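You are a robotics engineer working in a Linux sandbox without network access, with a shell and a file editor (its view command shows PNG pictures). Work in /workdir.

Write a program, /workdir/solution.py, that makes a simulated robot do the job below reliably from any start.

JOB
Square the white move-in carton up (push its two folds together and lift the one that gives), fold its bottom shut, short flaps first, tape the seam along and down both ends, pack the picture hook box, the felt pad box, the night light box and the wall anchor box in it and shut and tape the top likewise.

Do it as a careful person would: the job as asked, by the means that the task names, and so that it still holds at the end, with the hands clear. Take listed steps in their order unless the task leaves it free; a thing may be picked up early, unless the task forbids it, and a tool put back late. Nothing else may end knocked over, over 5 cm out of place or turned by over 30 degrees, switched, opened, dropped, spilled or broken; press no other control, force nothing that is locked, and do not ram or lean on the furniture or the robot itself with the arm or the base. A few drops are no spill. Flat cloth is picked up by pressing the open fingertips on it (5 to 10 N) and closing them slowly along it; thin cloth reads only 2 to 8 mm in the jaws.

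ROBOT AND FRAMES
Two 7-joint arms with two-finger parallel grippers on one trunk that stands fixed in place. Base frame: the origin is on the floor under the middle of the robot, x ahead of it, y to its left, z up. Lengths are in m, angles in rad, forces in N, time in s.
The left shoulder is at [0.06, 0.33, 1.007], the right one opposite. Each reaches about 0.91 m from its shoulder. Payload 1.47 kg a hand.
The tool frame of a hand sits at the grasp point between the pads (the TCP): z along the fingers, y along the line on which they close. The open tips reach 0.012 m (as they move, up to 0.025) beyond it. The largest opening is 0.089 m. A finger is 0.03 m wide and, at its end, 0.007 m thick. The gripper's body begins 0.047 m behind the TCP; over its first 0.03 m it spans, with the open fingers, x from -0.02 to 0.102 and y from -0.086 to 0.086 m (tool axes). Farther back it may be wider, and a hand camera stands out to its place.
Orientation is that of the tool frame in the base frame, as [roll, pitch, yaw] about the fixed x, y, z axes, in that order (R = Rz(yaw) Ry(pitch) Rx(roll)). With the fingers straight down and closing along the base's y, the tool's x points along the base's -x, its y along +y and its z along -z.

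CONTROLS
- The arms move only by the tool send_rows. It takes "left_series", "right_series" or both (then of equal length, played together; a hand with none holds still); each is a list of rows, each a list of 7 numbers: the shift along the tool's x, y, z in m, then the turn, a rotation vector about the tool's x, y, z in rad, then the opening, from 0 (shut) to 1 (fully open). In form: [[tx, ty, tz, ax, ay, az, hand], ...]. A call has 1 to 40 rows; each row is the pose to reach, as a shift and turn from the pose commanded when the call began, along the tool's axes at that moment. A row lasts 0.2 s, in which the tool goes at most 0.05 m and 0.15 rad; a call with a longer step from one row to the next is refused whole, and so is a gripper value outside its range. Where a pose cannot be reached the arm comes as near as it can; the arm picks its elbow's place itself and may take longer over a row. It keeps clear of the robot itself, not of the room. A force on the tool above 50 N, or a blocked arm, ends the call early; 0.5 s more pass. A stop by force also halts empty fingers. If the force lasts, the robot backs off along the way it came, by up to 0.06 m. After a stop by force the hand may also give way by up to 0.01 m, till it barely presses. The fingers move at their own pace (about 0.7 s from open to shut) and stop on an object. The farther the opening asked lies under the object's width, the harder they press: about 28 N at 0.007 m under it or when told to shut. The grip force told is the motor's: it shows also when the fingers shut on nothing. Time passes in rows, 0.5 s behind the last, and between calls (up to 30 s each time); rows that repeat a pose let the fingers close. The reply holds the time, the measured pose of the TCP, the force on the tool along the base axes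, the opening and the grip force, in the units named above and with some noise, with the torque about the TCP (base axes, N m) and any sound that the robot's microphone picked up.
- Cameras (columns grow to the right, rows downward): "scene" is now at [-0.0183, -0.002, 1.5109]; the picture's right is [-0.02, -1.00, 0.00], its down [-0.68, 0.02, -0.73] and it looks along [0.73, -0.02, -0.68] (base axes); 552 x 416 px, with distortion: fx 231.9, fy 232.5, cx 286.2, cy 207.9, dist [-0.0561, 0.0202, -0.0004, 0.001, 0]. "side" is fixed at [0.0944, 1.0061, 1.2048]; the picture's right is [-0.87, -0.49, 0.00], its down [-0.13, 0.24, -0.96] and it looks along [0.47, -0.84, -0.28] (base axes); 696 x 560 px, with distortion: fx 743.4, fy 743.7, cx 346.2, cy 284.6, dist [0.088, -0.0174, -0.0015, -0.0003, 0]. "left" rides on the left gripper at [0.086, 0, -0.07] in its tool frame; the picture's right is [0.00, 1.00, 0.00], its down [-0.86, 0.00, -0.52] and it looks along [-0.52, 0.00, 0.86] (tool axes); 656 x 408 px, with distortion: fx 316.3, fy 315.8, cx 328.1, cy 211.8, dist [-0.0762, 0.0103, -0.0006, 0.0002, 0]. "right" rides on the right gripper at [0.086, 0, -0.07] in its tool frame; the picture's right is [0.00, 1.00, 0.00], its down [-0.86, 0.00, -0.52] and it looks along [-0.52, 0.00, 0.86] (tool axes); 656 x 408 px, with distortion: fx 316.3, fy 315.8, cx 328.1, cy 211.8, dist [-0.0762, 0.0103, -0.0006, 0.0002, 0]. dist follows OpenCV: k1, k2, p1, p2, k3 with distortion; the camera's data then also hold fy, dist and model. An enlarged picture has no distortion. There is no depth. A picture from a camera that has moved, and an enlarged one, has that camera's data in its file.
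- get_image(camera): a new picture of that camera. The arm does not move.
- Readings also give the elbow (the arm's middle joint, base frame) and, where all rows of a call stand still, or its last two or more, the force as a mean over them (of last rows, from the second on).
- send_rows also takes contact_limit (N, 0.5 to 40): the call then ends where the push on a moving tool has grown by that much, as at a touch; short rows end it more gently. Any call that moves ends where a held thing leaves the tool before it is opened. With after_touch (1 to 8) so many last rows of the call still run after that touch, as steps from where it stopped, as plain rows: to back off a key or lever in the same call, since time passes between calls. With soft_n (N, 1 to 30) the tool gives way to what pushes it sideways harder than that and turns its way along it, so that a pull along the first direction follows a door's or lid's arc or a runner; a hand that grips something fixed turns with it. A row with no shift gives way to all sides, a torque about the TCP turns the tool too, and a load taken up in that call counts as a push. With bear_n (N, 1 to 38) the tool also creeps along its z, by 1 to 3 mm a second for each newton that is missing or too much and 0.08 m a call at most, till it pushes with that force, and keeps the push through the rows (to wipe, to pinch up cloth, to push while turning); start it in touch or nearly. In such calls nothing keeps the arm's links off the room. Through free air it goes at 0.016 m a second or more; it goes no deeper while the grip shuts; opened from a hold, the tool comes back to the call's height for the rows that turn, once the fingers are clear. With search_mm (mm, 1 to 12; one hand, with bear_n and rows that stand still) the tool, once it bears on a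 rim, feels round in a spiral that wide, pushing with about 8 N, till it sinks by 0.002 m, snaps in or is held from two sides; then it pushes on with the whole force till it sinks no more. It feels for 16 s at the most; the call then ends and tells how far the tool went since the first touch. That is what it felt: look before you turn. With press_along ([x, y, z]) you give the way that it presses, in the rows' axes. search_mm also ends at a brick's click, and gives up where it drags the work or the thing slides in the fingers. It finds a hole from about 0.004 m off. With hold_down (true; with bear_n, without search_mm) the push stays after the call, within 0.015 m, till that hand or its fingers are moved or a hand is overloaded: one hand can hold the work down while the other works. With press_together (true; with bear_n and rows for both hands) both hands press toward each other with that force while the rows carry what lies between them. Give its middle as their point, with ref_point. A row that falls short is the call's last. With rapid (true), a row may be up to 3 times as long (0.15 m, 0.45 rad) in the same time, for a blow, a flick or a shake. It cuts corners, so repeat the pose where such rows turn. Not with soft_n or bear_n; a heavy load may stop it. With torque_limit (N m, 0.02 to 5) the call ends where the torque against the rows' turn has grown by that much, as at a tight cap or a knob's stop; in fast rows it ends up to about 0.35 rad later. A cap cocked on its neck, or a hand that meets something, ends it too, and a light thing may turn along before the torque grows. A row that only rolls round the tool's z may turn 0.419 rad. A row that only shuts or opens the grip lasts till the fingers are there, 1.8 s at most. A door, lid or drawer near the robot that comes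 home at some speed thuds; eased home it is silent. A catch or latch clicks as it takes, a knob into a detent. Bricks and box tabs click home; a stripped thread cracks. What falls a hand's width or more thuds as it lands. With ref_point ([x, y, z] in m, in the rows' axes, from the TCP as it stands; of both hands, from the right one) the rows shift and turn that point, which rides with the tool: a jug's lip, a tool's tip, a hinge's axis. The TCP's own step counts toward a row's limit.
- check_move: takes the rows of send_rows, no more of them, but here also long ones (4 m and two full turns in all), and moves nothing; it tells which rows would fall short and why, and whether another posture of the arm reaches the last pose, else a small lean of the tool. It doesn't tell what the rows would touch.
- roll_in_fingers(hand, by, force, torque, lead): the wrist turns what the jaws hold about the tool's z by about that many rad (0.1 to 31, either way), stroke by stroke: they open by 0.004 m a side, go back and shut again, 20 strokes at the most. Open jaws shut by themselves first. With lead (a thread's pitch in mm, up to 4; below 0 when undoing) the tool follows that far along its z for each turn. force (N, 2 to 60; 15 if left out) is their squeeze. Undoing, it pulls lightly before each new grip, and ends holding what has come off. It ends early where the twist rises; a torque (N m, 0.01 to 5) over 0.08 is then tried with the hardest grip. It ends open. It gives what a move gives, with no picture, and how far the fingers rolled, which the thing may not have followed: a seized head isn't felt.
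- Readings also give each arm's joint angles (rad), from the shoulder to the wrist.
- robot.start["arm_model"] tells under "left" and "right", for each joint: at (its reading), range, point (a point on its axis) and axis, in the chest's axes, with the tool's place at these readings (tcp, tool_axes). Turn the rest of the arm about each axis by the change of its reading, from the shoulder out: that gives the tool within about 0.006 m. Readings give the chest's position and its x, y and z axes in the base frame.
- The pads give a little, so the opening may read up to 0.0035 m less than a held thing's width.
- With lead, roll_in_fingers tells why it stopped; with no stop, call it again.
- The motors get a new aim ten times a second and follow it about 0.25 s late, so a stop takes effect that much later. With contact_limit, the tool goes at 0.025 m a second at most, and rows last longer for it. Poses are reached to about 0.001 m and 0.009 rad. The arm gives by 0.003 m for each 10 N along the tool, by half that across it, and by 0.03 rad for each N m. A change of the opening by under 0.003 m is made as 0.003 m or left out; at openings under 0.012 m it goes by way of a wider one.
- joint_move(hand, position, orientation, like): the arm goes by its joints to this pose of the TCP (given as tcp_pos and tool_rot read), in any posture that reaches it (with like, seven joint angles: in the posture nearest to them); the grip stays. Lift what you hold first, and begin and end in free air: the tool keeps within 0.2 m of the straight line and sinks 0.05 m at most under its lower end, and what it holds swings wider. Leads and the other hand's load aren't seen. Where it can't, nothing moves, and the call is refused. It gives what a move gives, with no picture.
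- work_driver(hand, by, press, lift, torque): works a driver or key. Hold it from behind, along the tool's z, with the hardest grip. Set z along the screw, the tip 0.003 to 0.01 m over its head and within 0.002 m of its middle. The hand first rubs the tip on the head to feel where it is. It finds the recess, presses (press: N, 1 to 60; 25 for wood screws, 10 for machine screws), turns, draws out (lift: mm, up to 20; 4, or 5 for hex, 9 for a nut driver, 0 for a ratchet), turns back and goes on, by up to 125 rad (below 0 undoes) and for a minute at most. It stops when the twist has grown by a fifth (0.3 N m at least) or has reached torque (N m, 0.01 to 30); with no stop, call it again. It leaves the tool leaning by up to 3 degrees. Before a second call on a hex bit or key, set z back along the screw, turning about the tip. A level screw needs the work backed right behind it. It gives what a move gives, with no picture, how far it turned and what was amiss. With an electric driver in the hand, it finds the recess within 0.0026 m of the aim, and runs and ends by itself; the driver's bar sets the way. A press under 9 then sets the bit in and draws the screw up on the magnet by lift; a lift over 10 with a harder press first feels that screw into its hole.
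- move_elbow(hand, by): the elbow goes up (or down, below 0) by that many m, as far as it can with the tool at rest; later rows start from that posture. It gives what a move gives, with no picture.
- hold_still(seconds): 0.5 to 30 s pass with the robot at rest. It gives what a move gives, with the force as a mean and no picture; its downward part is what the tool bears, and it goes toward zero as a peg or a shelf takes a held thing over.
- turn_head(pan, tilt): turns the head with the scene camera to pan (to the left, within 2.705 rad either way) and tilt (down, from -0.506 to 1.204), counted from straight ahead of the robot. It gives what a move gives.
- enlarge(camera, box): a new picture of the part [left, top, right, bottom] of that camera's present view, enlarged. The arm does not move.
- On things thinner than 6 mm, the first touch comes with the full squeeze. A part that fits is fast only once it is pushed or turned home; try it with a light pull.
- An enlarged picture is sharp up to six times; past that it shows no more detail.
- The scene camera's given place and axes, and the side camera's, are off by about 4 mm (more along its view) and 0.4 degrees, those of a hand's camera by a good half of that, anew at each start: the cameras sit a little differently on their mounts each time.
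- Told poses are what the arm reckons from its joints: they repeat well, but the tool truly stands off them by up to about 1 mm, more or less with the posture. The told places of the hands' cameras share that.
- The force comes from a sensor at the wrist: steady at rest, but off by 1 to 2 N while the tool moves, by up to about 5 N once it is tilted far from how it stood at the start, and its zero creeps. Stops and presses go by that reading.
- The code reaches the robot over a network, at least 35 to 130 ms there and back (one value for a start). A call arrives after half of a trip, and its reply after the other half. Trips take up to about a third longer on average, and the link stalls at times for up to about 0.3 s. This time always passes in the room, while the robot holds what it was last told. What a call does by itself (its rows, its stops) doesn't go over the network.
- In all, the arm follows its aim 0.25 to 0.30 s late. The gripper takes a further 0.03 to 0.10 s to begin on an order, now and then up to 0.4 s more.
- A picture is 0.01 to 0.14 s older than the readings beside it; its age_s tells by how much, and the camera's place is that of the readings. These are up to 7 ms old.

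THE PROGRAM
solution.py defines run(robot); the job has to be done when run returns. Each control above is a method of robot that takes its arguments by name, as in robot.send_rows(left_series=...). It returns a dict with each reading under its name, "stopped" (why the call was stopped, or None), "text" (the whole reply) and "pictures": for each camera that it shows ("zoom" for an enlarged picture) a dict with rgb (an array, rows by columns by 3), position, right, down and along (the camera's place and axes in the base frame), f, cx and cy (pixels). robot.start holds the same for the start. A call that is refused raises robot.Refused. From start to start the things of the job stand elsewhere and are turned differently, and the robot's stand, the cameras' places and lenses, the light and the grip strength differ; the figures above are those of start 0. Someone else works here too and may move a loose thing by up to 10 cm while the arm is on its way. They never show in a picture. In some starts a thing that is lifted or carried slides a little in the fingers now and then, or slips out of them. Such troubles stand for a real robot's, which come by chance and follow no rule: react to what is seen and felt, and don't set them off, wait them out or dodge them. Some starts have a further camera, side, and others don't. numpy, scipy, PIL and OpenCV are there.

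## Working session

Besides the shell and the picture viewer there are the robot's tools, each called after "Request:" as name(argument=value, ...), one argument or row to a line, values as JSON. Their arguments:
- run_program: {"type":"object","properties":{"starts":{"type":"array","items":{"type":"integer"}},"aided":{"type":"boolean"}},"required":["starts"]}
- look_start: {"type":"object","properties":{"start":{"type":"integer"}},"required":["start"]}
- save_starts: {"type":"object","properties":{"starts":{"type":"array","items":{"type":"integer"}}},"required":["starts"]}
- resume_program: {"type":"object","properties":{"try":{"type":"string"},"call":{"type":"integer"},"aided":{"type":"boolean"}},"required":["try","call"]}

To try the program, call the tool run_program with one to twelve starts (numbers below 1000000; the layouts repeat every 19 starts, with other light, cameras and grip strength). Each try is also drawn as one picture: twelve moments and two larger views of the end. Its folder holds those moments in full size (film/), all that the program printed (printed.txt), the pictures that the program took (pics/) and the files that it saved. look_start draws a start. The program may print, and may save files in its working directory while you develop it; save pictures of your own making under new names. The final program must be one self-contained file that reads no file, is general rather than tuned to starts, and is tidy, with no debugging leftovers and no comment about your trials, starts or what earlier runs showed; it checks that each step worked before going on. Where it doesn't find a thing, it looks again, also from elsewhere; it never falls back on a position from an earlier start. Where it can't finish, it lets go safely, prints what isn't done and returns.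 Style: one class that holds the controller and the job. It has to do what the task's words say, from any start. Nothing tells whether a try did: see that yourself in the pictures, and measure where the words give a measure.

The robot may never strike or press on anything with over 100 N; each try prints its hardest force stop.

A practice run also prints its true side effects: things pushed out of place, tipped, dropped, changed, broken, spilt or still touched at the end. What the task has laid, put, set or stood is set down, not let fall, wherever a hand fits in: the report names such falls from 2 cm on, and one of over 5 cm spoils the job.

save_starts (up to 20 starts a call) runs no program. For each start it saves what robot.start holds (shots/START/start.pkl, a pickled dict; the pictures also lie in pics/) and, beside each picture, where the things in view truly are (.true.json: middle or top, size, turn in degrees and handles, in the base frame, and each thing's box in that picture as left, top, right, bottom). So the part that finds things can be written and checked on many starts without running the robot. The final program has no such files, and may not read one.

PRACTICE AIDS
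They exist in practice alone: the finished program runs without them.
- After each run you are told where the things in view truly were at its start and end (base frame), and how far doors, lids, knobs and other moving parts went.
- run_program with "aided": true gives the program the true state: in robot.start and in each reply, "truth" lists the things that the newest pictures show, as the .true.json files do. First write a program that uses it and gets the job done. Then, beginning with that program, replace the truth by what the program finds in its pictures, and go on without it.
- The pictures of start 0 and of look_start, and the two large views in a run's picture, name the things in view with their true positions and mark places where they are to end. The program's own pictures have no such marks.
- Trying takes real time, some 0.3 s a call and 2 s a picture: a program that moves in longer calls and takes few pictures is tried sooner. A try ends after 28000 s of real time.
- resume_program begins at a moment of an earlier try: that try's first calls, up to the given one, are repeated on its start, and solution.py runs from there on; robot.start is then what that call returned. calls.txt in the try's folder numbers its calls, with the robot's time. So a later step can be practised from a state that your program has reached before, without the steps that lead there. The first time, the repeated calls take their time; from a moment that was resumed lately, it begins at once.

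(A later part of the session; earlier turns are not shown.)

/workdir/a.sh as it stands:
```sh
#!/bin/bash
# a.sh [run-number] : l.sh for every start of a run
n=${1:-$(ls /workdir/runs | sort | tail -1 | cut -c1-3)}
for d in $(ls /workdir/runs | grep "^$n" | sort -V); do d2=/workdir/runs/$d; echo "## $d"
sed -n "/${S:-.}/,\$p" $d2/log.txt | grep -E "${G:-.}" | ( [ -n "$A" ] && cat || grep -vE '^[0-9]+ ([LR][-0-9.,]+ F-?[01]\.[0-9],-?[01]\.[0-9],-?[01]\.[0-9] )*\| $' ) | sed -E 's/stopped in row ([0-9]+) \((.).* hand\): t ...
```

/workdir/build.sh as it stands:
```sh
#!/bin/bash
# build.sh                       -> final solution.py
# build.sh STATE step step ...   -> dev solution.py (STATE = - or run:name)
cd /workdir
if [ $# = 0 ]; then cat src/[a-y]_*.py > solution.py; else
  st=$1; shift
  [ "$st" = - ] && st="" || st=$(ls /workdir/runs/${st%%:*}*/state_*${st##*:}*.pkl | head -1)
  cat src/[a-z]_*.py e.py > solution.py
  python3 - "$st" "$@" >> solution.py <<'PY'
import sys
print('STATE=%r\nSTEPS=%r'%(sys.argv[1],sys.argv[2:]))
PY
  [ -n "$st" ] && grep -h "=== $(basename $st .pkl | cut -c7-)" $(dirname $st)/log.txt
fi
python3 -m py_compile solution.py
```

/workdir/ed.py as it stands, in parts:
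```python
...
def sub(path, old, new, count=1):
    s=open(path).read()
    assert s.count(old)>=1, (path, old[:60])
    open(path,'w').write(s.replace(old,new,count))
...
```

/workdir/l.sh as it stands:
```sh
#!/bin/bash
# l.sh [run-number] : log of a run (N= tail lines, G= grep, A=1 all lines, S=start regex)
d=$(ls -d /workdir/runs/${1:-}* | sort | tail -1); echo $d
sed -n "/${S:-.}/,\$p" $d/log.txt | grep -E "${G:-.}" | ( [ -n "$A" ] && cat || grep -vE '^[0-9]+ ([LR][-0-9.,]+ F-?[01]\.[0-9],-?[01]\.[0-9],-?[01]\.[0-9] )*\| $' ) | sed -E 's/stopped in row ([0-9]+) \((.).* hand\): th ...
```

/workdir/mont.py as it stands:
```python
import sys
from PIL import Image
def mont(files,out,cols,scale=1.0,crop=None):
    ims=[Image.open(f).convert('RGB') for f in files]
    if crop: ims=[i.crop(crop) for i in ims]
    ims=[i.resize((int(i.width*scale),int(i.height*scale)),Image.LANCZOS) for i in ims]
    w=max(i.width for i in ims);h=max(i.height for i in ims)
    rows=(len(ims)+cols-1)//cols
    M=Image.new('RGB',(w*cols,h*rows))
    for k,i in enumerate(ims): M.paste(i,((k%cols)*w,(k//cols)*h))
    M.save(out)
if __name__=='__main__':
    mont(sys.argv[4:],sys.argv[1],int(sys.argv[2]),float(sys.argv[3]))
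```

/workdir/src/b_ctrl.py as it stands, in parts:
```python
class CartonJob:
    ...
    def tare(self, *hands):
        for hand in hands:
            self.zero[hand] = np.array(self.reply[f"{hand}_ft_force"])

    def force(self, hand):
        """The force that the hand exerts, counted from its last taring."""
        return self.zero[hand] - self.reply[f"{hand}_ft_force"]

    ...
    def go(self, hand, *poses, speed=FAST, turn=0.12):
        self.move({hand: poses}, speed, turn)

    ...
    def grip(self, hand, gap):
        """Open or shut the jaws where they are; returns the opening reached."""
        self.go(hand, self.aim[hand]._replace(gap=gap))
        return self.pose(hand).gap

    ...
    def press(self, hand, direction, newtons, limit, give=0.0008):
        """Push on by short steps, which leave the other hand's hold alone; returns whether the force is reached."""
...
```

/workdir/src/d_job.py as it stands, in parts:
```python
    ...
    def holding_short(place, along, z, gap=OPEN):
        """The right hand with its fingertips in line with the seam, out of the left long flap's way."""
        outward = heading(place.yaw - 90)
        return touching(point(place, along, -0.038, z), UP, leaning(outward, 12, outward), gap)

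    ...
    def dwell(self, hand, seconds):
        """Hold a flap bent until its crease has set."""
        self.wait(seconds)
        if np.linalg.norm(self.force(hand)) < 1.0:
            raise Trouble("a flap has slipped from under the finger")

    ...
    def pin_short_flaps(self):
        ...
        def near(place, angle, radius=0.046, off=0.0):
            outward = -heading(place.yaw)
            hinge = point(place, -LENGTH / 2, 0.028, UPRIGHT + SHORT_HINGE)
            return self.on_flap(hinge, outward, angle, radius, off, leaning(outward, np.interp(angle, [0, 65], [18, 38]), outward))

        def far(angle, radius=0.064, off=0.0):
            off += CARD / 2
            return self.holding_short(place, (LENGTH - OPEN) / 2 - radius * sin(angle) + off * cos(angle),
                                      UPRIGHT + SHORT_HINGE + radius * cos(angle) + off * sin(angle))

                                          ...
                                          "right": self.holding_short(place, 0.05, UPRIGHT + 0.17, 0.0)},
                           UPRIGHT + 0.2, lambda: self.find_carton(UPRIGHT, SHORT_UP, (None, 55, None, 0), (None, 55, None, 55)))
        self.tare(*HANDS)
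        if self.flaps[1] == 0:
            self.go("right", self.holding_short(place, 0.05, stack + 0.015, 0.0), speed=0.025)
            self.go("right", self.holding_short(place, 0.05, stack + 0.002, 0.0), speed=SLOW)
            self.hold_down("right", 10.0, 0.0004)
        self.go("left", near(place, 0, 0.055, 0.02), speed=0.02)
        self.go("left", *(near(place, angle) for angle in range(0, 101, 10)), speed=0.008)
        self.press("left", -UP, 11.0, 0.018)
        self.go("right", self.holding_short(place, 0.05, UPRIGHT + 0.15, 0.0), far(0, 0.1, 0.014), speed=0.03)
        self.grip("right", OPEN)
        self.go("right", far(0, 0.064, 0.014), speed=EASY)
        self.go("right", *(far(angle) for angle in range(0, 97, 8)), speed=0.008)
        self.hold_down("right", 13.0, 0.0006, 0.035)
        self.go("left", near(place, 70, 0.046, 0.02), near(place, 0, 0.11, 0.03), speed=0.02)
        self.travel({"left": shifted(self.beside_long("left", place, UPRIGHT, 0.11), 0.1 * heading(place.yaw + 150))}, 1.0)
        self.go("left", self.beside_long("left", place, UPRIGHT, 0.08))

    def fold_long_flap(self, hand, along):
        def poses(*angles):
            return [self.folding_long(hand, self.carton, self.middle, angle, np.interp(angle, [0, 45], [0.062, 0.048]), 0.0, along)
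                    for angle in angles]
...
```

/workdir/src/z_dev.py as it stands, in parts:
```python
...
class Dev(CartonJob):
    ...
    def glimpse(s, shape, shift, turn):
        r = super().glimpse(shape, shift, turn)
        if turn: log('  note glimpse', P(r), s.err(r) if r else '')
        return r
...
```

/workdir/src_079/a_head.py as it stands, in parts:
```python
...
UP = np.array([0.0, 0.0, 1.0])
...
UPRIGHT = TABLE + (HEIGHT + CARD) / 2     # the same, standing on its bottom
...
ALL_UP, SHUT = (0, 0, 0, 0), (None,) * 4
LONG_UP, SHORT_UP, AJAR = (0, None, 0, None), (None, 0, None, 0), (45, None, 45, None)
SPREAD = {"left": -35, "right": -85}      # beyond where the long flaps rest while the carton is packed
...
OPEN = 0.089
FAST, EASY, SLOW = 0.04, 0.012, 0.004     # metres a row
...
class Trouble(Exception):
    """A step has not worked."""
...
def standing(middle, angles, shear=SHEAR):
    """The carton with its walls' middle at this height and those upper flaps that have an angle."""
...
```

```bash
cd /workdir && for d in runs/083_start* runs/080_start*; do echo -n "${d#runs/}: "; sed -n '/=== s13/,$p' $d/log.txt | grep -E '^[0-9]+ [LR]' | awk '/^[0-9]+ L/ && !/ R0/ {l++} {a[NR]=$0} END{for(i=1;i<=NR;i++){ if (a[i] ~ /^[0-9]+ R[-0-9.,]*,0\.86[0-9] / && i>10){print a[i-1]; print a[i]; print a[i+1]; break}}}' | cut -d'|' -f1 | awk '{printf "%s %s   ", $2, $3}'; echo; done
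```

```text
083_start50: R0.642,-0.198,0.919 F0.0,0.1,0.1   R0.569,-0.167,0.864 F-0.1,1.0,-2.5   R0.568,-0.167,0.850 F-0.2,0.5,-2.6   
083_start51: R0.671,-0.239,0.919 F-0.3,-0.2,-0.2   R0.593,-0.224,0.865 F-1.7,0.6,-2.5   R0.593,-0.224,0.851 F-0.6,0.1,-2.6   
083_start52: R0.639,-0.260,0.919 F0.1,-0.3,0.2   R0.560,-0.253,0.864 F-1.4,1.0,-2.5   R0.560,-0.253,0.851 F0.6,1.0,-2.5   
083_start53: R0.693,-0.219,0.919 F0.0,-0.2,0.0   R0.615,-0.206,0.864 F-2.2,0.8,-2.5   R0.614,-0.206,0.850 F-1.3,0.7,-2.9   
083_start54: R0.697,-0.213,0.925 F-0.5,-0.3,-7.0   R0.619,-0.193,0.863 F0.1,-0.3,-0.3   R0.618,-0.193,0.850 F0.1,-0.3,-0.2   
083_start55: R0.658,-0.178,0.919 F-0.2,0.1,-0.1   R0.584,-0.152,0.865 F-1.8,2.0,-2.8   R0.583,-0.152,0.851 F-1.3,0.7,-3.0   
083_start57: R0.695,-0.216,0.918 F0.3,0.1,-0.4   R0.619,-0.199,0.863 F-0.4,0.8,-2.5   R0.618,-0.199,0.850 F-0.9,0.6,-2.5   
083_start59: R0.691,-0.212,0.919 F-0.3,-0.2,0.0   R0.615,-0.192,0.864 F-0.1,1.1,-2.6   R0.615,-0.192,0.850 F-0.7,0.2,-2.5   
083_start60: R0.669,-0.252,0.918 F-0.4,-0.2,0.0   R0.591,-0.238,0.863 F-0.7,1.5,-2.6   R0.591,-0.238,0.850 F-0.6,0.7,-2.6   
083_start62: R0.695,-0.214,0.919 F0.0,-0.1,-0.1   R0.618,-0.196,0.865 F0.3,1.3,-2.7   R0.618,-0.195,0.851 F0.2,0.6,-2.8   
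083_start63: R0.697,-0.211,0.919 F0.5,-0.1,-0.4   R0.621,-0.194,0.864 F-1.1,1.4,-2.9   R0.620,-0.193,0.851 F-0.4,0.9,-3.0   
083_start65: R0.691,-0.213,0.918 F0.3,-0.1,-0.2   R0.615,-0.194,0.864 F-2.0,0.6,-2.1   R0.614,-0.194,0.850 F-0.6,0.5,-2.6   
080_start24: 
080_start34: R0.694,-0.221,0.919 F-0.7,0.0,0.0   R0.618,-0.203,0.865 F-1.8,1.5,-2.4   R0.617,-0.203,0.851 F-1.3,0.4,-2.6   
080_start37: R0.697,-0.223,0.918 F-0.4,-0.2,-0.3   R0.621,-0.203,0.866 F0.0,0.7,-3.7   R0.621,-0.202,0.853 F-0.1,0.8,-3.5   
080_start38: R0.694,-0.213,0.918 F0.3,0.0,0.0   R0.618,-0.194,0.863 F-0.3,1.2,-2.2   R0.618,-0.193,0.851 F-0.2,0.8,-2.6   
080_start39: R0.654,-0.205,0.919 F-0.1,-0.5,0.0   R0.581,-0.172,0.866 F-0.3,-1.1,-3.0   R0.580,-0.172,0.852 F-0.2,-0.4,-3.1   
080_start42: R0.661,-0.217,0.918 F0.2,-0.1,0.4   R0.589,-0.185,0.865 F-1.2,1.4,-2.4   R0.589,-0.185,0.851 F-1.2,0.7,-2.5   
080_start45: R0.684,-0.214,0.920 F0.0,0.3,0.3   R0.607,-0.194,0.864 F-0.9,1.2,-2.2   R0.607,-0.194,0.851 F0.3,1.1,-2.6   
080_start49: R0.606,-0.341,0.919 F0.1,0.2,0.0   R0.530,-0.320,0.865 F-1.1,1.5,-2.6   R0.529,-0.320,0.851 F-0.1,0.8,-2.8   
```

```bash
cd /workdir && cat ed.py && cp -r src src_083 && python3 - <<'E'
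from ed import *
sub(D,'''        self.go("left", *(near(place, angle) for angle in range(0, 101, 10)), speed=0.008)
        self.press("left", -UP, 11.0, 0.018)
        self.go("right", self.holding_short(place, 0.05, UPRIGHT + 0.15, 0.0), far(0, 0.1, 0.014), speed=0.03)
        self.grip("right", OPEN)
        self.go("right", far(0, 0.064, 0.014), speed=EASY)
        self.go("right", *(far(angle) for angle in range(0, 97, 8)), speed=0.008)
''','''        self.go("left", *(near(place, angle) for angle in range(0, 101, 10)), speed=0.008)
        self.dwell("left", 0.5)
        self.press("left", -UP, 11.0, 0.018)
        self.go("right", self.holding_short(place, 0.05, UPRIGHT + 0.17, 0.0), speed=0.03)
        place = self.carton = self.glimpse(standing(UPRIGHT, FAR_UP), 0.03, 7) or place     # The push slides it.
        self.go("right", far(0, 0.11, 0.02), speed=0.03)
        self.grip("right", OPEN)
        self.tare("right")
        self.go("right", far(0, 0.064, 0.02), speed=EASY)
        if self.force("right") @ UP < -3.0:
            raise Trouble("a finger has landed on the far flap's rim")
        self.go("right", *(far(angle) for angle in range(0, 97, 8)), speed=0.008)
        self.dwell("right", 0.5)
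''')
sub(D,'''"""Hold a flap bent until its crease has set."""''','''"""Hold a flap bent, so that its crease sets, and feel that it pushes back."""''')
sub(A,'''LONG_UP, SHORT_UP, AJAR = (0, None, 0, None), (None, 0, None, 0), (45, None, 45, None)''','''LONG_UP, SHORT_UP, FAR_UP, AJAR = (0, None, 0, None), (None, 0, None, 0), (None, None, None, 0), (45, None, 45, None)''')
E
./build.sh 083_start54:s13 '13:'
```

```text
import re
def sub(path, old, new, count=1):
    s=open(path).read()
    assert s.count(old)>=1, (path, old[:60])
    open(path,'w').write(s.replace(old,new,count))
def cut(path, start, end, new):
    s=open(path).read(); i=s.index(start); k=s.index(end,i+1) if end else len(s)
    open(path,'w').write(s[:i]+new+s[k:])
A,B,C,D,E,Z=('/workdir/src/%s.py'%n for n in ('a_head','b_ctrl','c_see','d_job','e_run','z_dev'))
=== s13 call 332 t=714 carton (0.6270,-0.1530,-14.2) L-0.5,-0.1,-0.3,1.8,-0.0,1.4,-0.7 R-0.7,-0.1,-0.1,1.8,-0.0,1.4,-0.8
```

Request:
resume_program(
  try="083_start54",
  call=332,
  aided=true,
)

```text
start 54: the program ran to its end; ended at 943 s after 132 calls; force stops 0; side effects: none; picture: runs/084_start54/film.png
truly, at the start (base frame, m): white move-in carton middle [0.625, -0.072, 0.742], turned -79.0 degrees; picture hook box middle [0.588, 0.306, 0.766], turned -56.0 degrees; white move-in carton inside top [0.581, -0.08, 0.818], turned -79.0 degrees; felt pad box middle [0.653, 0.21, 0.763], turned -56.0 degrees; night light box middle [0.67, 0.363, 0.768], turned -56.0 degrees; wall anchor box middle [0.736, 0.267, 0.765], turned -56.0 degrees; spares board middle [0.662, 0.286, 0.744], turned -56.0 degrees; white move-in carton left bottom flap middle [0.535, -0.053, 0.748], turned to 0.0 degrees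 (shut 90.0, open 0.0); white move-in carton front bottom flap middle [0.538, -0.089, 0.742], turned to 0.0 degrees (shut 90.0, open 0.0); white move-in carton back bottom flap middle [0.566, -0.236, 0.751], turned to 0.0 degrees (shut 90.0, open 0.0); white move-in carton left wall middle [0.619, -0.037, 0.748], turned to 2.0 degrees (shut 90.0, open 0.0); white move-in carton right bottom flap middle [0.577, -0.27, 0.744], turned to -0.0 degrees (shut 90.0, open 0.0); white move-in carton back wall middle [0.654, -0.219, 0.751], turned to 178.0 degrees (shut 90.0, open 0.0); white move-in carton right wall middle [0.66, -0.254, 0.744], turned to 2.0 degrees (shut 90.0, open 0.0); white move-in carton left top flap middle [0.702, -0.021, 0.748], turned to 0.0 degrees (shut 90.0, open 0.0); white move-in carton front top flap middle [0.713, -0.055, 0.742], turned to 0.0 degrees (shut 90.0, open 0.0)
truly, at the end (base frame, m): white move-in carton middle [0.618, -0.23, 0.792], turned 163.0 degrees; picture hook box middle [0.681, -0.188, 0.764], turned -108.0 degrees; white move-in carton inside top [0.641, -0.156, 0.748], turned 163.0 degrees; felt pad box middle [0.616, -0.167, 0.76], turned -107.0 degrees; night light box middle [0.682, -0.189, 0.8], turned -107.0 degrees; wall anchor box middle [0.616, -0.17, 0.79], turned -107.0 degrees
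truly, parts that move: white move-in carton left bottom flap turns from 90 (shut) to 0 (open) degrees: 0 at the start, 0 to 157.1 on the way, 89.7 at the end; white move-in carton front bottom flap turns from 90 (shut) to 0 (open) degrees: 0 at the start, 0 to 90.3 on the way, 90 at the end; white move-in carton back bottom flap turns from 90 (shut) to 0 (open) degrees: 0 at the start, -1.5 to 90.3 on the way, 90 at the end; white move-in carton left wall turns from 90 (shut) to 0 (open) degrees: 2 at the start, 2 to 135 on the way, 87.6 at the end; white move-in carton right bottom flap turns from 90 (shut) to 0 (open) degrees: -0 at the start, -0 to 147.4 on the way, 89.7 at the end; white move-in carton back wall turns from 90 (shut) to 0 (open) degrees: 178 at the start, 45 to 178 on the way, 92.4 at the end; white move-in carton right wall turns from 90 (shut) to 0 (open) degrees: 2 at the start, 2 to 135 on the way, 87.6 at the end; white move-in carton left top flap turns from 90 (shut) to 0 (open) degrees: 0 at the start, 0 to 104.8 on the way, 90 at the end
```

```bash
cd /workdir && ls runs | tail -3 && N=60 W=170 ./l.sh 084 | head -48; G='=== (end|fail)|!!|where|File|MOVED|Error|thud|glimpse' W=190 ./a.sh 084; grep -n "FAR_UP" src/*.py | cut -c1-150
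```

```text
083_start63
083_start65
084_start54
/workdir/runs/084_start54
402 R0.773,-0.321,0.986 F0.3,0.2,4.1 w0.0220 | 
  note slip [-1.9 -0.2]
404 R0.796,-0.213,0.986 F0.2,0.0,4.0 w0.0220 | anch=0.614,-0.169,0.790/-107/5
  note slip [-1.3 -0.1]
406 R0.792,-0.212,0.986 F0.2,0.1,4.1 w0.0220 | inhand=48,-18,8/-1
407 R0.787,-0.211,0.986 F-0.2,0.0,-0.1 w0.0220 | inhand=48,-18,8/0
408 R0.783,-0.210,0.986 F-2.2,0.6,-0.1 w0.0220 | 
409 R0.782,-0.209,0.986 F-3.5,0.5,0.0 w0.0220 | 
410 R0.780,-0.208,0.987 F-4.7,1.0,-0.6 w0.0220 heard: rip | inhand=48,-18,8/-1
411 R0.777,-0.208,0.987 F-4.9,1.2,-0.1 w0.0224 | inhand=48,-18,8/0
412 R0.774,-0.207,0.987 F-5.2,1.3,-0.4 w0.0231 | inhand=48,-20,8/0
413 R0.774,-0.206,1.011 F-4.2,1.4,0.5 w0.0231 heard: rip | 
414 L0.574,-0.136,0.869 F2.8,-2.1,-14.4 w0.0619 R0.773,-0.206,1.038 F-2.9,0.9,-3.3 w0.0231 heard: rip | 
415 R0.761,-0.202,1.054 F0.0,-0.1,0.0 w0.0220 | inhand=48,-18,8/0
416 R0.761,-0.202,1.052 F-0.1,-0.2,-0.4 w0.0220 | 
417 R0.761,-0.202,1.050 F-0.1,-0.1,-0.4 w0.0220 | 
418 R0.761,-0.202,1.049 F-0.1,-0.1,-0.3 w0.0220 | 
419 R0.761,-0.202,1.047 F0.0,0.1,-0.5 w0.0220 | 
420 R0.760,-0.202,1.046 F-0.3,0.5,-4.3 w0.0220 | inhand=48,-18,8/-1
421 R0.761,-0.202,1.046 F0.0,0.6,-7.6 w0.0220 | inhand=48,-18,8/0
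422 R0.740,-0.195,1.046 F-0.9,0.0,-8.3 w0.0220 heard: rip | inhand=48,-18,8/1
423 R0.740,-0.195,1.046 F-0.8,0.1,-6.6 w0.0220 | inhand=48,-18,8/0
424 R0.740,-0.196,1.046 F0.0,-0.1,-2.6 w0.0220 | 
425 R0.740,-0.195,1.046 F0.1,-0.1,-0.3 w0.0220 | 
426 R0.740,-0.195,1.046 F0.1,-0.1,-0.2 w0.0220 | 
427 R0.740,-0.195,1.046 F-0.2,0.2,-4.4 w0.0220 | anch=0.615,-0.169,0.790/-107/5
428 R0.740,-0.195,1.046 F-0.4,0.4,-7.0 w0.0220 | 
429 R0.693,-0.180,1.046 F-0.8,0.1,-7.6 w0.0220 heard: rip, rip | 
433 L0.635,-0.081,0.867 F1.7,-2.2,-4.3 | 
434 L0.636,-0.081,0.866 F4.6,-4.4,-10.5 | inhand=48,-18,8/1
435 L0.636,-0.081,0.866 F5.3,-5.4,-15.6 | inhand=48,-18,8/0
  note slip [-0.9  0.1]
437 R0.475,-0.113,0.997 F-0.6,0.0,-7.0 w0.0245 heard: rip, rip, rip, rip | ligh=0.681,-0.188,0.800/-107/0 inhand=46,-22,8/0
438 R0.412,-0.093,0.969 F-0.1,0.1,-4.0 w0.0220 heard: rip QR-0.7,-0.2,0.8,2.8,1.9,1.5,-0.6 | inhand=48,-18,8/0
439 R0.413,-0.092,0.967 F0.8,-0.3,-7.0 w0.0220 QR-0.7,-0.2,0.8,2.8,1.9,1.5,-0.6 | inhand=48,-18,8/1
440 R0.378,-0.083,0.967 F-0.4,0.3,-6.5 w0.0220 heard: rip QR-0.6,-0.3,0.8,2.9,2.0,1.6,-0.6 | 
441 R0.359,-0.076,0.956 F0.2,-0.2,0.1 w0.0220 QR-0.6,-0.3,0.7,2.9,2.0,1.6,-0.6 | 
442 R0.362,-0.077,0.957 F0.3,-0.2,-0.3 w0.0220 QR-0.6,-0.3,0.7,2.9,2.0,1.6,-0.6 | inhand=48,-18,8/0
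443 R0.366,-0.078,0.957 F0.1,-0.1,-0.3 w0.0220 QR-0.6,-0.3,0.7,2.9,2.0,1.5,-0.6 | inhand=48,-18,8/1
444 R0.368,-0.079,0.956 F2.5,-0.7,-0.1 w0.0220 QR-0.6,-0.3,0.7,2.9,2.0,1.5,-0.6 | inhand=48,-16,8/0
445 R0.369,-0.078,0.956 F3.5,-0.7,-0.8 w0.0220 QR-0.6,-0.3,0.7,2.9,2.0,1.5,-0.6 | pad=0.615,-0.166,0.760/-107/5 ligh=0.681,-0.189,0.800/-107/0
446 L0.636,-0.082,0.866 F2.9,-3.5,-14.6 R0.369,-0.079,0.956 F4.2,-1.3,-0.9 w0.0220 heard: rip QR-0.6,-0.3,0.7,2.9,2.0,1.5,-0.6 | hook=0.681,-0.188,0.764/-108/0 inhand=48,
447 R0.371,-0.080,0.955 F5.5,-1.6,-0.9 w0.0220 QR-0.6,-0.2,0.7,2.9,2.0,1.5,-0.6 | C=0.618,-0.230,0.792/163/90 pad=0.615,-0.167,0.760/-107/5 ligh=0.682,-0.189,0.800/-107/0
448 R0.371,-0.080,0.946 F4.9,-1.3,-0.9 w0.0220 QR-0.6,-0.2,0.7,2.9,2.0,1.5,-0.7 | inhand=48,-16,8/0
449 R0.371,-0.080,0.934 F5.2,-1.4,-0.8 w0.0224 heard: rip QR-0.6,-0.1,0.7,2.9,2.0,1.5,-0.7 | inhand=48,-16,8/1 anch=0.616,-0.170,0.790/-107/5
450 R0.371,-0.080,0.923 F5.1,-1.4,-1.1 w0.0224 heard: rip QR-0.6,-0.0,0.7,2.9,2.0,1.5,-0.8 | pad=0.616,-0.167,0.760/-107/5 inhand=48,-18,8/1
451 R0.371,-0.080,0.911 F4.8,-1.4,-0.9 w0.0224 heard: snap, rip QR-0.6,0.0,0.7,2.9,1.9,1.4,-0.9 | 
## 084_start54
  note glimpse (0.6317,-0.1517,-16.4) lw=87 ERR -6,2,-0.4
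  note glimpse (0.6332,-0.1557,-17.3) lw=87 ERR -3,-0,-0.3
=== end call 464 t=943 carton (0.6332,-0.1547,-17.1) L-0.5,-0.1,-0.2,1.8,-0.0,1.4,-0.7 R-0.6,-0.1,-0.1,1.8,-0.0,1.4,-0.8
src/a_head.py:32:LONG_UP, SHORT_UP, FAR_UP, AJAR = (0, None, 0, None), (None, 0, None, 0), (None, None, None, 0), (45, None, 45, None)
src/d_job.py:401:        place = self.carton = self.glimpse(standing(UPRIGHT, FAR_UP), 0.03, 7) or place     # The push slides it.
```

View /workdir/runs/084_start54/film.png

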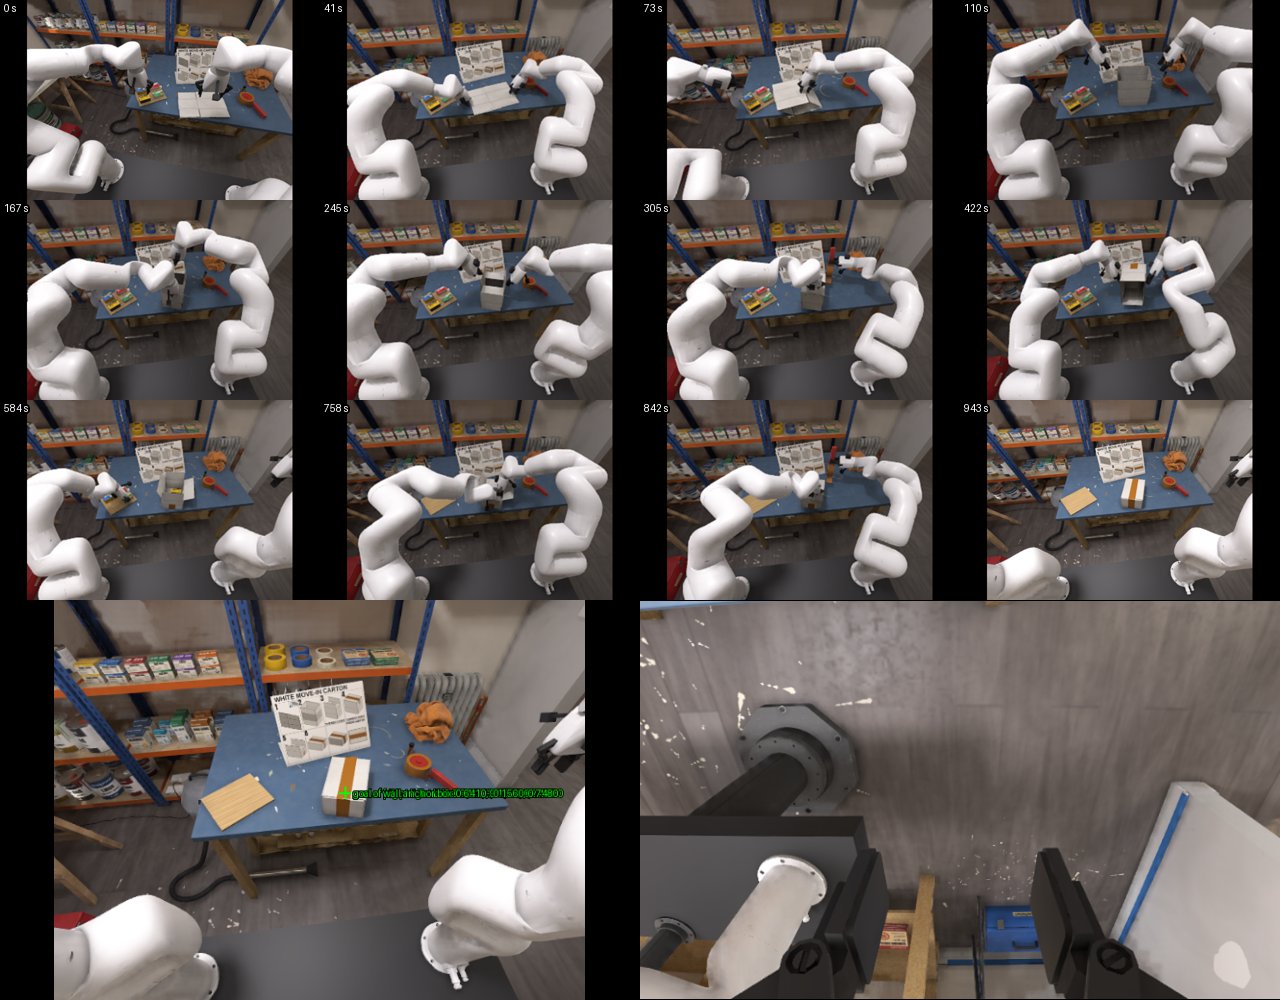

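```bash
cd /workdir && head -42 runs/084_start54/log.txt | cut -c1-170; d=runs/084_start54; python3 mont.py v/a.png 2 1.3 $d/fit_005.png $d/fit_007.png
```

```text
=== s13 call 332 t=714 carton (0.6270,-0.1530,-14.2) L-0.5,-0.1,-0.3,1.8,-0.0,1.4,-0.7 R-0.7,-0.1,-0.1,1.8,-0.0,1.4,-0.8
333 enlarge | C=0.615,-0.229,0.792/166/90 pad=0.608,-0.166,0.760/-104/5 ligh=0.676,-0.185,0.800/-104/0 hook=0.676,-0.185,0.764/-105/0 anch=0.607,-0.168,0.790/-104/5
  fit 1 (0.6270,-0.1530,-14.2) -> (0.6270,-0.1530,-14.2) seen 0.97 0.2s
  fit 2 (0.6270,-0.1530,-14.2) -> (0.6270,-0.1530,-14.2) seen 0.85 0.2s
  fit 3 (0.6270,-0.1530,-14.2) -> (0.6315,-0.1535,-14.5) seen 0.87 0.2s
  found ((-,0,-,0),2) (0.6270,-0.1530,-14.2) lw=90 ERR -7,2,-0.2
334 L0.463,0.151,1.016 F0.6,0.3,-2.2 R0.589,-0.323,1.016 F-0.1,0.2,0.1 | ktf=-25 fbf=90 ftf=-64 lbf=90 lw=88 rbf=90
335 L0.492,-0.027,0.973 F0.5,0.3,-1.9 R0.665,-0.207,0.990 F0.5,0.0,-0.2 | 
  fit 4 (0.6270,-0.1530,-14.2) -> (0.6270,-0.1530,-14.2) seen 0.92 0.2s
337 R0.665,-0.207,0.863 F-0.5,0.2,-0.2 | kbf=90
338 R0.665,-0.207,0.849 F-0.4,0.0,0.1 | 
339 R0.665,-0.207,0.846 F-0.7,0.0,-0.1 | 
340 R0.666,-0.208,0.846 F0.9,0.5,-5.1 | 
341 R0.666,-0.207,0.845 F3.2,0.9,-7.6 | 
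342 R0.666,-0.207,0.845 F2.3,1.0,-8.6 | 
343 L0.488,-0.087,0.918 F0.0,-0.1,0.0 | hook=0.676,-0.184,0.764/-105/0
344 L0.560,-0.107,0.869 F3.8,-1.7,-5.2 R0.668,-0.207,0.845 F-1.7,0.5,-7.1 QL0.7,0.5,-0.0,1.9,-1.0,0.3,-1.8 | C=0.619,-0.228,0.792/164/90 rtf=91 pad=0.614,-0.164,0.760/-10
345 | rtf=92
346 L0.561,-0.107,0.864 F3.0,-0.2,-4.7 QL0.7,0.5,-0.0,1.8,-1.0,0.3,-1.7 | rtf=101
347 L0.562,-0.107,0.859 F2.2,-0.4,-4.7 QL0.7,0.5,-0.0,1.8,-1.0,0.3,-1.7 | rtf=109 ligh=0.680,-0.185,0.800/-106/1 hook=0.681,-0.185,0.764/-107/1
348 L0.562,-0.107,0.856 F1.7,-1.0,-7.7 QL0.8,0.5,-0.0,1.8,-1.1,0.3,-1.7 | rtf=112
349 L0.563,-0.107,0.856 F2.0,-1.7,-10.1 QL0.8,0.5,-0.0,1.8,-1.1,0.3,-1.7 | anch=0.613,-0.167,0.790/-106/5
350 R0.664,-0.207,0.989 F-0.4,0.1,0.4 | rtf=113 ligh=0.682,-0.186,0.800/-106/0 hook=0.681,-0.185,0.764/-107/0
  fit 5 (0.6270,-0.1530,-14.2) -> (0.6317,-0.1517,-16.4) seen 0.80 0.2s
  note glimpse (0.6317,-0.1517,-16.4) lw=87 ERR -6,2,-0.4
352 R0.704,-0.215,0.964 F-0.5,0.2,0.2 | 
353 R0.704,-0.215,0.965 F-0.3,0.2,0.3 | 
354 R0.704,-0.215,0.918 F0.0,0.0,-0.3 | anch=0.613,-0.167,0.790/-106/4
355 R0.624,-0.192,0.870 F-2.2,1.2,-2.7 | C=0.616,-0.228,0.792/163/90 ltf=78 pad=0.613,-0.165,0.760/-107/4 ligh=0.680,-0.188,0.800/-107/0 hook=0.679,-0.187,0.764/-108/0 an
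356 R0.622,-0.191,0.851 F-0.9,0.2,-2.8 | ltf=94
357 | 
358 R0.622,-0.191,0.845 F-0.8,0.1,-2.9 | ltf=99
359 R0.622,-0.191,0.839 F-0.9,0.0,-3.1 | ltf=104
360 R0.624,-0.192,0.837 F-1.4,0.5,-7.5 | 
361 R0.626,-0.192,0.835 F-2.6,1.5,-9.6 | ltf=105
362 R0.625,-0.192,0.834 F-2.7,0.6,-9.9 w0.0899 | 
363 R0.626,-0.191,0.834 F-2.4,0.9,-11.6 | ligh=0.680,-0.188,0.799/-107/0
364 L0.485,-0.079,0.973 F0.3,-0.1,0.4 | rtf=110 pad=0.613,-0.165,0.760/-107/5 anch=0.613,-0.168,0.790/-107/5
365 L0.544,-0.003,1.008 F0.5,-0.3,0.7 | 
366 L0.597,0.066,1.016 F0.6,-0.1,0.5 | 
367 L0.666,-0.005,0.987 F0.4,-0.1,0.6 | rtf=111
368 L0.666,-0.007,0.906 F0.3,0.1,0.6 | 
```

View /workdir/v/a.png

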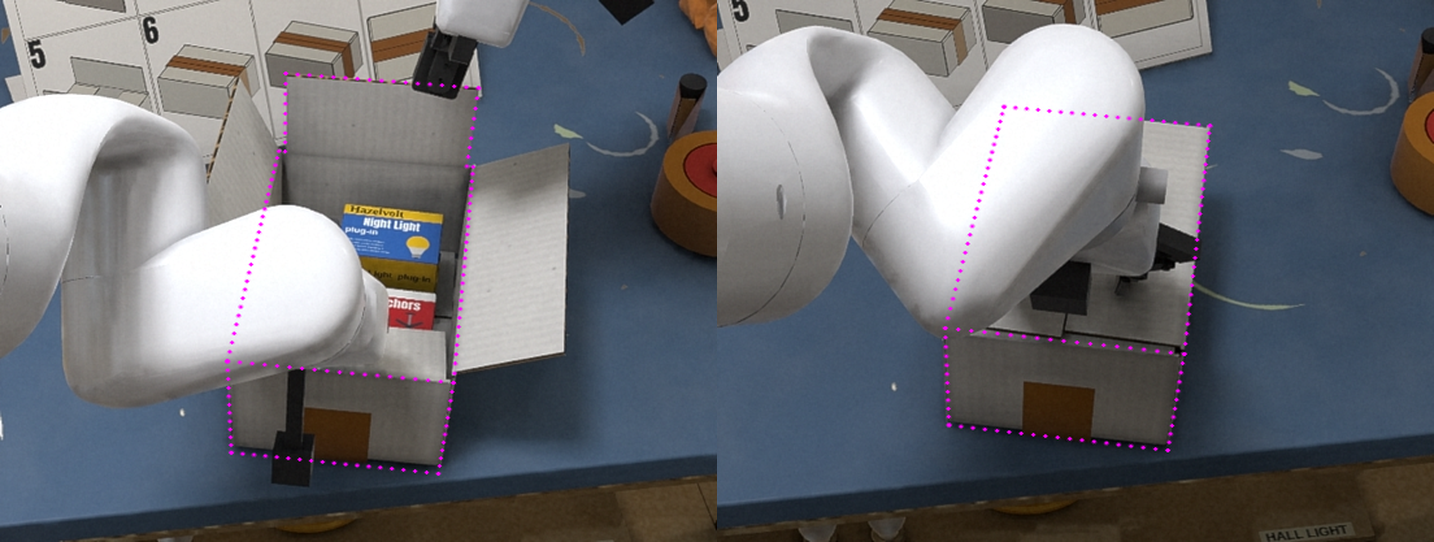

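```bash
cd /workdir && ./build.sh && awk 'length>120{print FILENAME":"FNR": "length": "$0}' src/[a-e]_*.py | cut -c1-200; wc -l solution.py; python3 -m pyflakes solution.py 2>&1 | head; grep -n "#" solution.py | cut -c1-170
```

```text
src/a_head.py:239: 121:     lens = np.array([[picture["f"], 0, picture["cx"]], [0, picture.get("fy") or picture["f"], picture["cy"]], [0, 0, 1]])
src/a_head.py:367: 130:     flaps = [(a + 0.005 * unit(b - a), b - 0.005 * unit(b - a), FLAP * (UP * cos(angle) - unit((a + b) * [1, 1, 0]) * sin(angle)))
src/b_ctrl.py:171: 121:         for hand in goals:      # A row that falls short under load leaves the robot with another aim than is noted here.
src/c_see.py:12: 128:             return np.hstack([(project(camera, spot) - pixel) / 0.35 for pixel, spot in self.sightings] + [error / SIGHT_DOUBT])
src/c_see.py:109: 131:         self.flaps, _ = self.find_shape({(angles, shear): standing(middle, angles, shear) for angles in flaps for shear in shears})
src/c_see.py:173: 124:         red = cv2.morphologyEx(np.uint8((r - b > 12) & (g - b < 0.27 * (r - b))), cv2.MORPH_OPEN, np.ones((9, 9), np.uint8))
src/d_job.py:138: 126:                        lifter: [shifted(self.lifting(flat, at, squeeze), errors[lifter]) for at, _, squeeze in steps]}, speed)
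src/d_job.py:153: 121:         self.move({stop: [within_reach(stop, shifted(self.aim[stop], (UP - way) * 0.04 * step)) for step in range(1, 7)],
src/d_job.py:187: 126:         start = self.hover(lambda place: self.clamp(place, span, low + 0.17, np.clip(first, 0, 45), -0.035), low + 0.19, find)
src/d_job.py:188: 128:         self.move({hand: [within_reach(hand, pose)] for hand, pose in self.clamp(start, span, low + 0.1, first, -0.03).items()})
src/d_job.py:208: 123:                 ("right", self.taping(place, 0.138, top - 0.05, 0)), ("right", self.taping(place, -0.135, top, NEAR_LEAN))]
src/d_job.py:222: 127:                              *((hand, self.folding_short(hand, place, middle, angle)) for hand in HANDS for angle in (0, 110))]
src/d_job.py:380: 131:             return self.on_flap(hinge, outward, angle, radius, off, leaning(outward, np.interp(angle, [0, 65], [18, 38]), outward))
src/d_job.py:390: 129:                            UPRIGHT + 0.2, lambda: self.find_carton(UPRIGHT, SHORT_UP, (None, 55, None, 0), (None, 55, None, 55)))
src/d_job.py:412: 123:         self.travel({"left": shifted(self.beside_long("left", place, UPRIGHT, 0.11), 0.1 * heading(place.yaw + 150))}, 1.0)
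src/d_job.py:417: 131:             return [self.folding_long(hand, self.carton, self.middle, angle, np.interp(angle, [0, 45], [0.062, 0.048]), 0.0, along)
src/d_job.py:434: 122:             self.hover(lambda place: {hand: self.beside_long(hand, place, middle, 0.11) for hand in HANDS}, middle + 0.18,
src/d_job.py:452: 137:         self.go("right", self.folding_long("right", place, middle, 60, 0.05, 0.05, 0.05), self.beside_long("right", place, middle, 0.13))
src/d_job.py:479: 123:         self.go("right", *(push(angle) for angle in range(100, 39, -15)), push(30, 0.06, 0.01), push(20, 0.11), speed=EASY)
src/d_job.py:711: 132:         steep = max(range(NEAR_LEAN, 54, -2), key=lambda lean: min(0.01, spare_reach("right", self.taping(place, near, top, lean))))
src/e_run.py:44: 136:                 ("folding the bottom's short flaps", [self.stand_up, self.swing_round, self.fold_short_flaps, self.crease_short_flaps]),
1698 solution.py
python3.13: No module named pyflakes
20:# The carton: walls between their creases, card and flaps.
22:SHORT_HINGE = HEIGHT / 2 - 0.004          # above the walls' middle
23:SHEAR = 2                                 # degrees by which the creases spring back with the short flaps folded in
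26:ON_FLAPS = TABLE + FLAP + HEIGHT / 2      # height of the walls' middle, bottom up
27:ON_END = TABLE + (LENGTH + CARD) / 2      # the same, standing on an end
28:UPRIGHT = TABLE + (HEIGHT + CARD) / 2     # the same, standing on its bottom
30:# How its upper flaps may stand: the left, the near, the right and the far one, in degrees inward.
33:SPREAD = {"left": -35, "right": -85}      # beyond where the long flaps rest while the carton is packed
35:# The boxes in packing order, with the colours of their lids. They go into two stacks across the seam.
43:BOARD = TABLE + 0.009                     # what they lie on at first
44:FLOOR = TABLE + 0.009                     # of the upright carton
45:STACKS = ((0.032, 26), (-0.043, 0))       # near edge along the seam, and the lean that clears the end wall
46:BOX_PITCH = 20                            # of the fingers, which keeps the camera above the carton's rim
48:# The tape gun lying on its side; x runs from the middle of its roll toward its tip.
51:GUN_RIM = np.array([0.106, -0.064, TABLE + 0.001])   # what it leans on when it is tilted
56:TAPE_ENDS = {ON_FLAPS: 0.066, UPRIGHT: 0.050}        # how far the roller goes down an end wall
57:NEAR_LEAN = 63                            # of the gun at the near wall, which it then meets almost end on
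60:FAST, EASY, SLOW = 0.04, 0.012, 0.004     # metres a row
66:SIGHT_DOUBT = np.array([0.006] * 3 + [0.007] * 3)    # of the scene camera's place and axes
459:    # Moving the arms
610:        for hand in goals:      # A row that falls short under load leaves the robot with another aim than is noted here.
640:    # Looking
874:    # Squaring the carton up
1016:        while start == 2:       # It rises as one plate, under a growing push, until its creases give.
1032:    # Turning it over
1164:    # Folding the flaps
1273:        place = self.carton = self.glimpse(standing(UPRIGHT, FAR_UP), 0.03, 7) or place     # The push slides it.
1327:    # Packing
1417:        if not rests or self.pose(hand).at[2] > pose.at[2] + 0.024:      # It may have slid down in the jaws.
1469:    # Taping
1542:            for _ in range(3):      # A push across the handle pries the jaws, so the force may level off.
1637:    # The whole job
```

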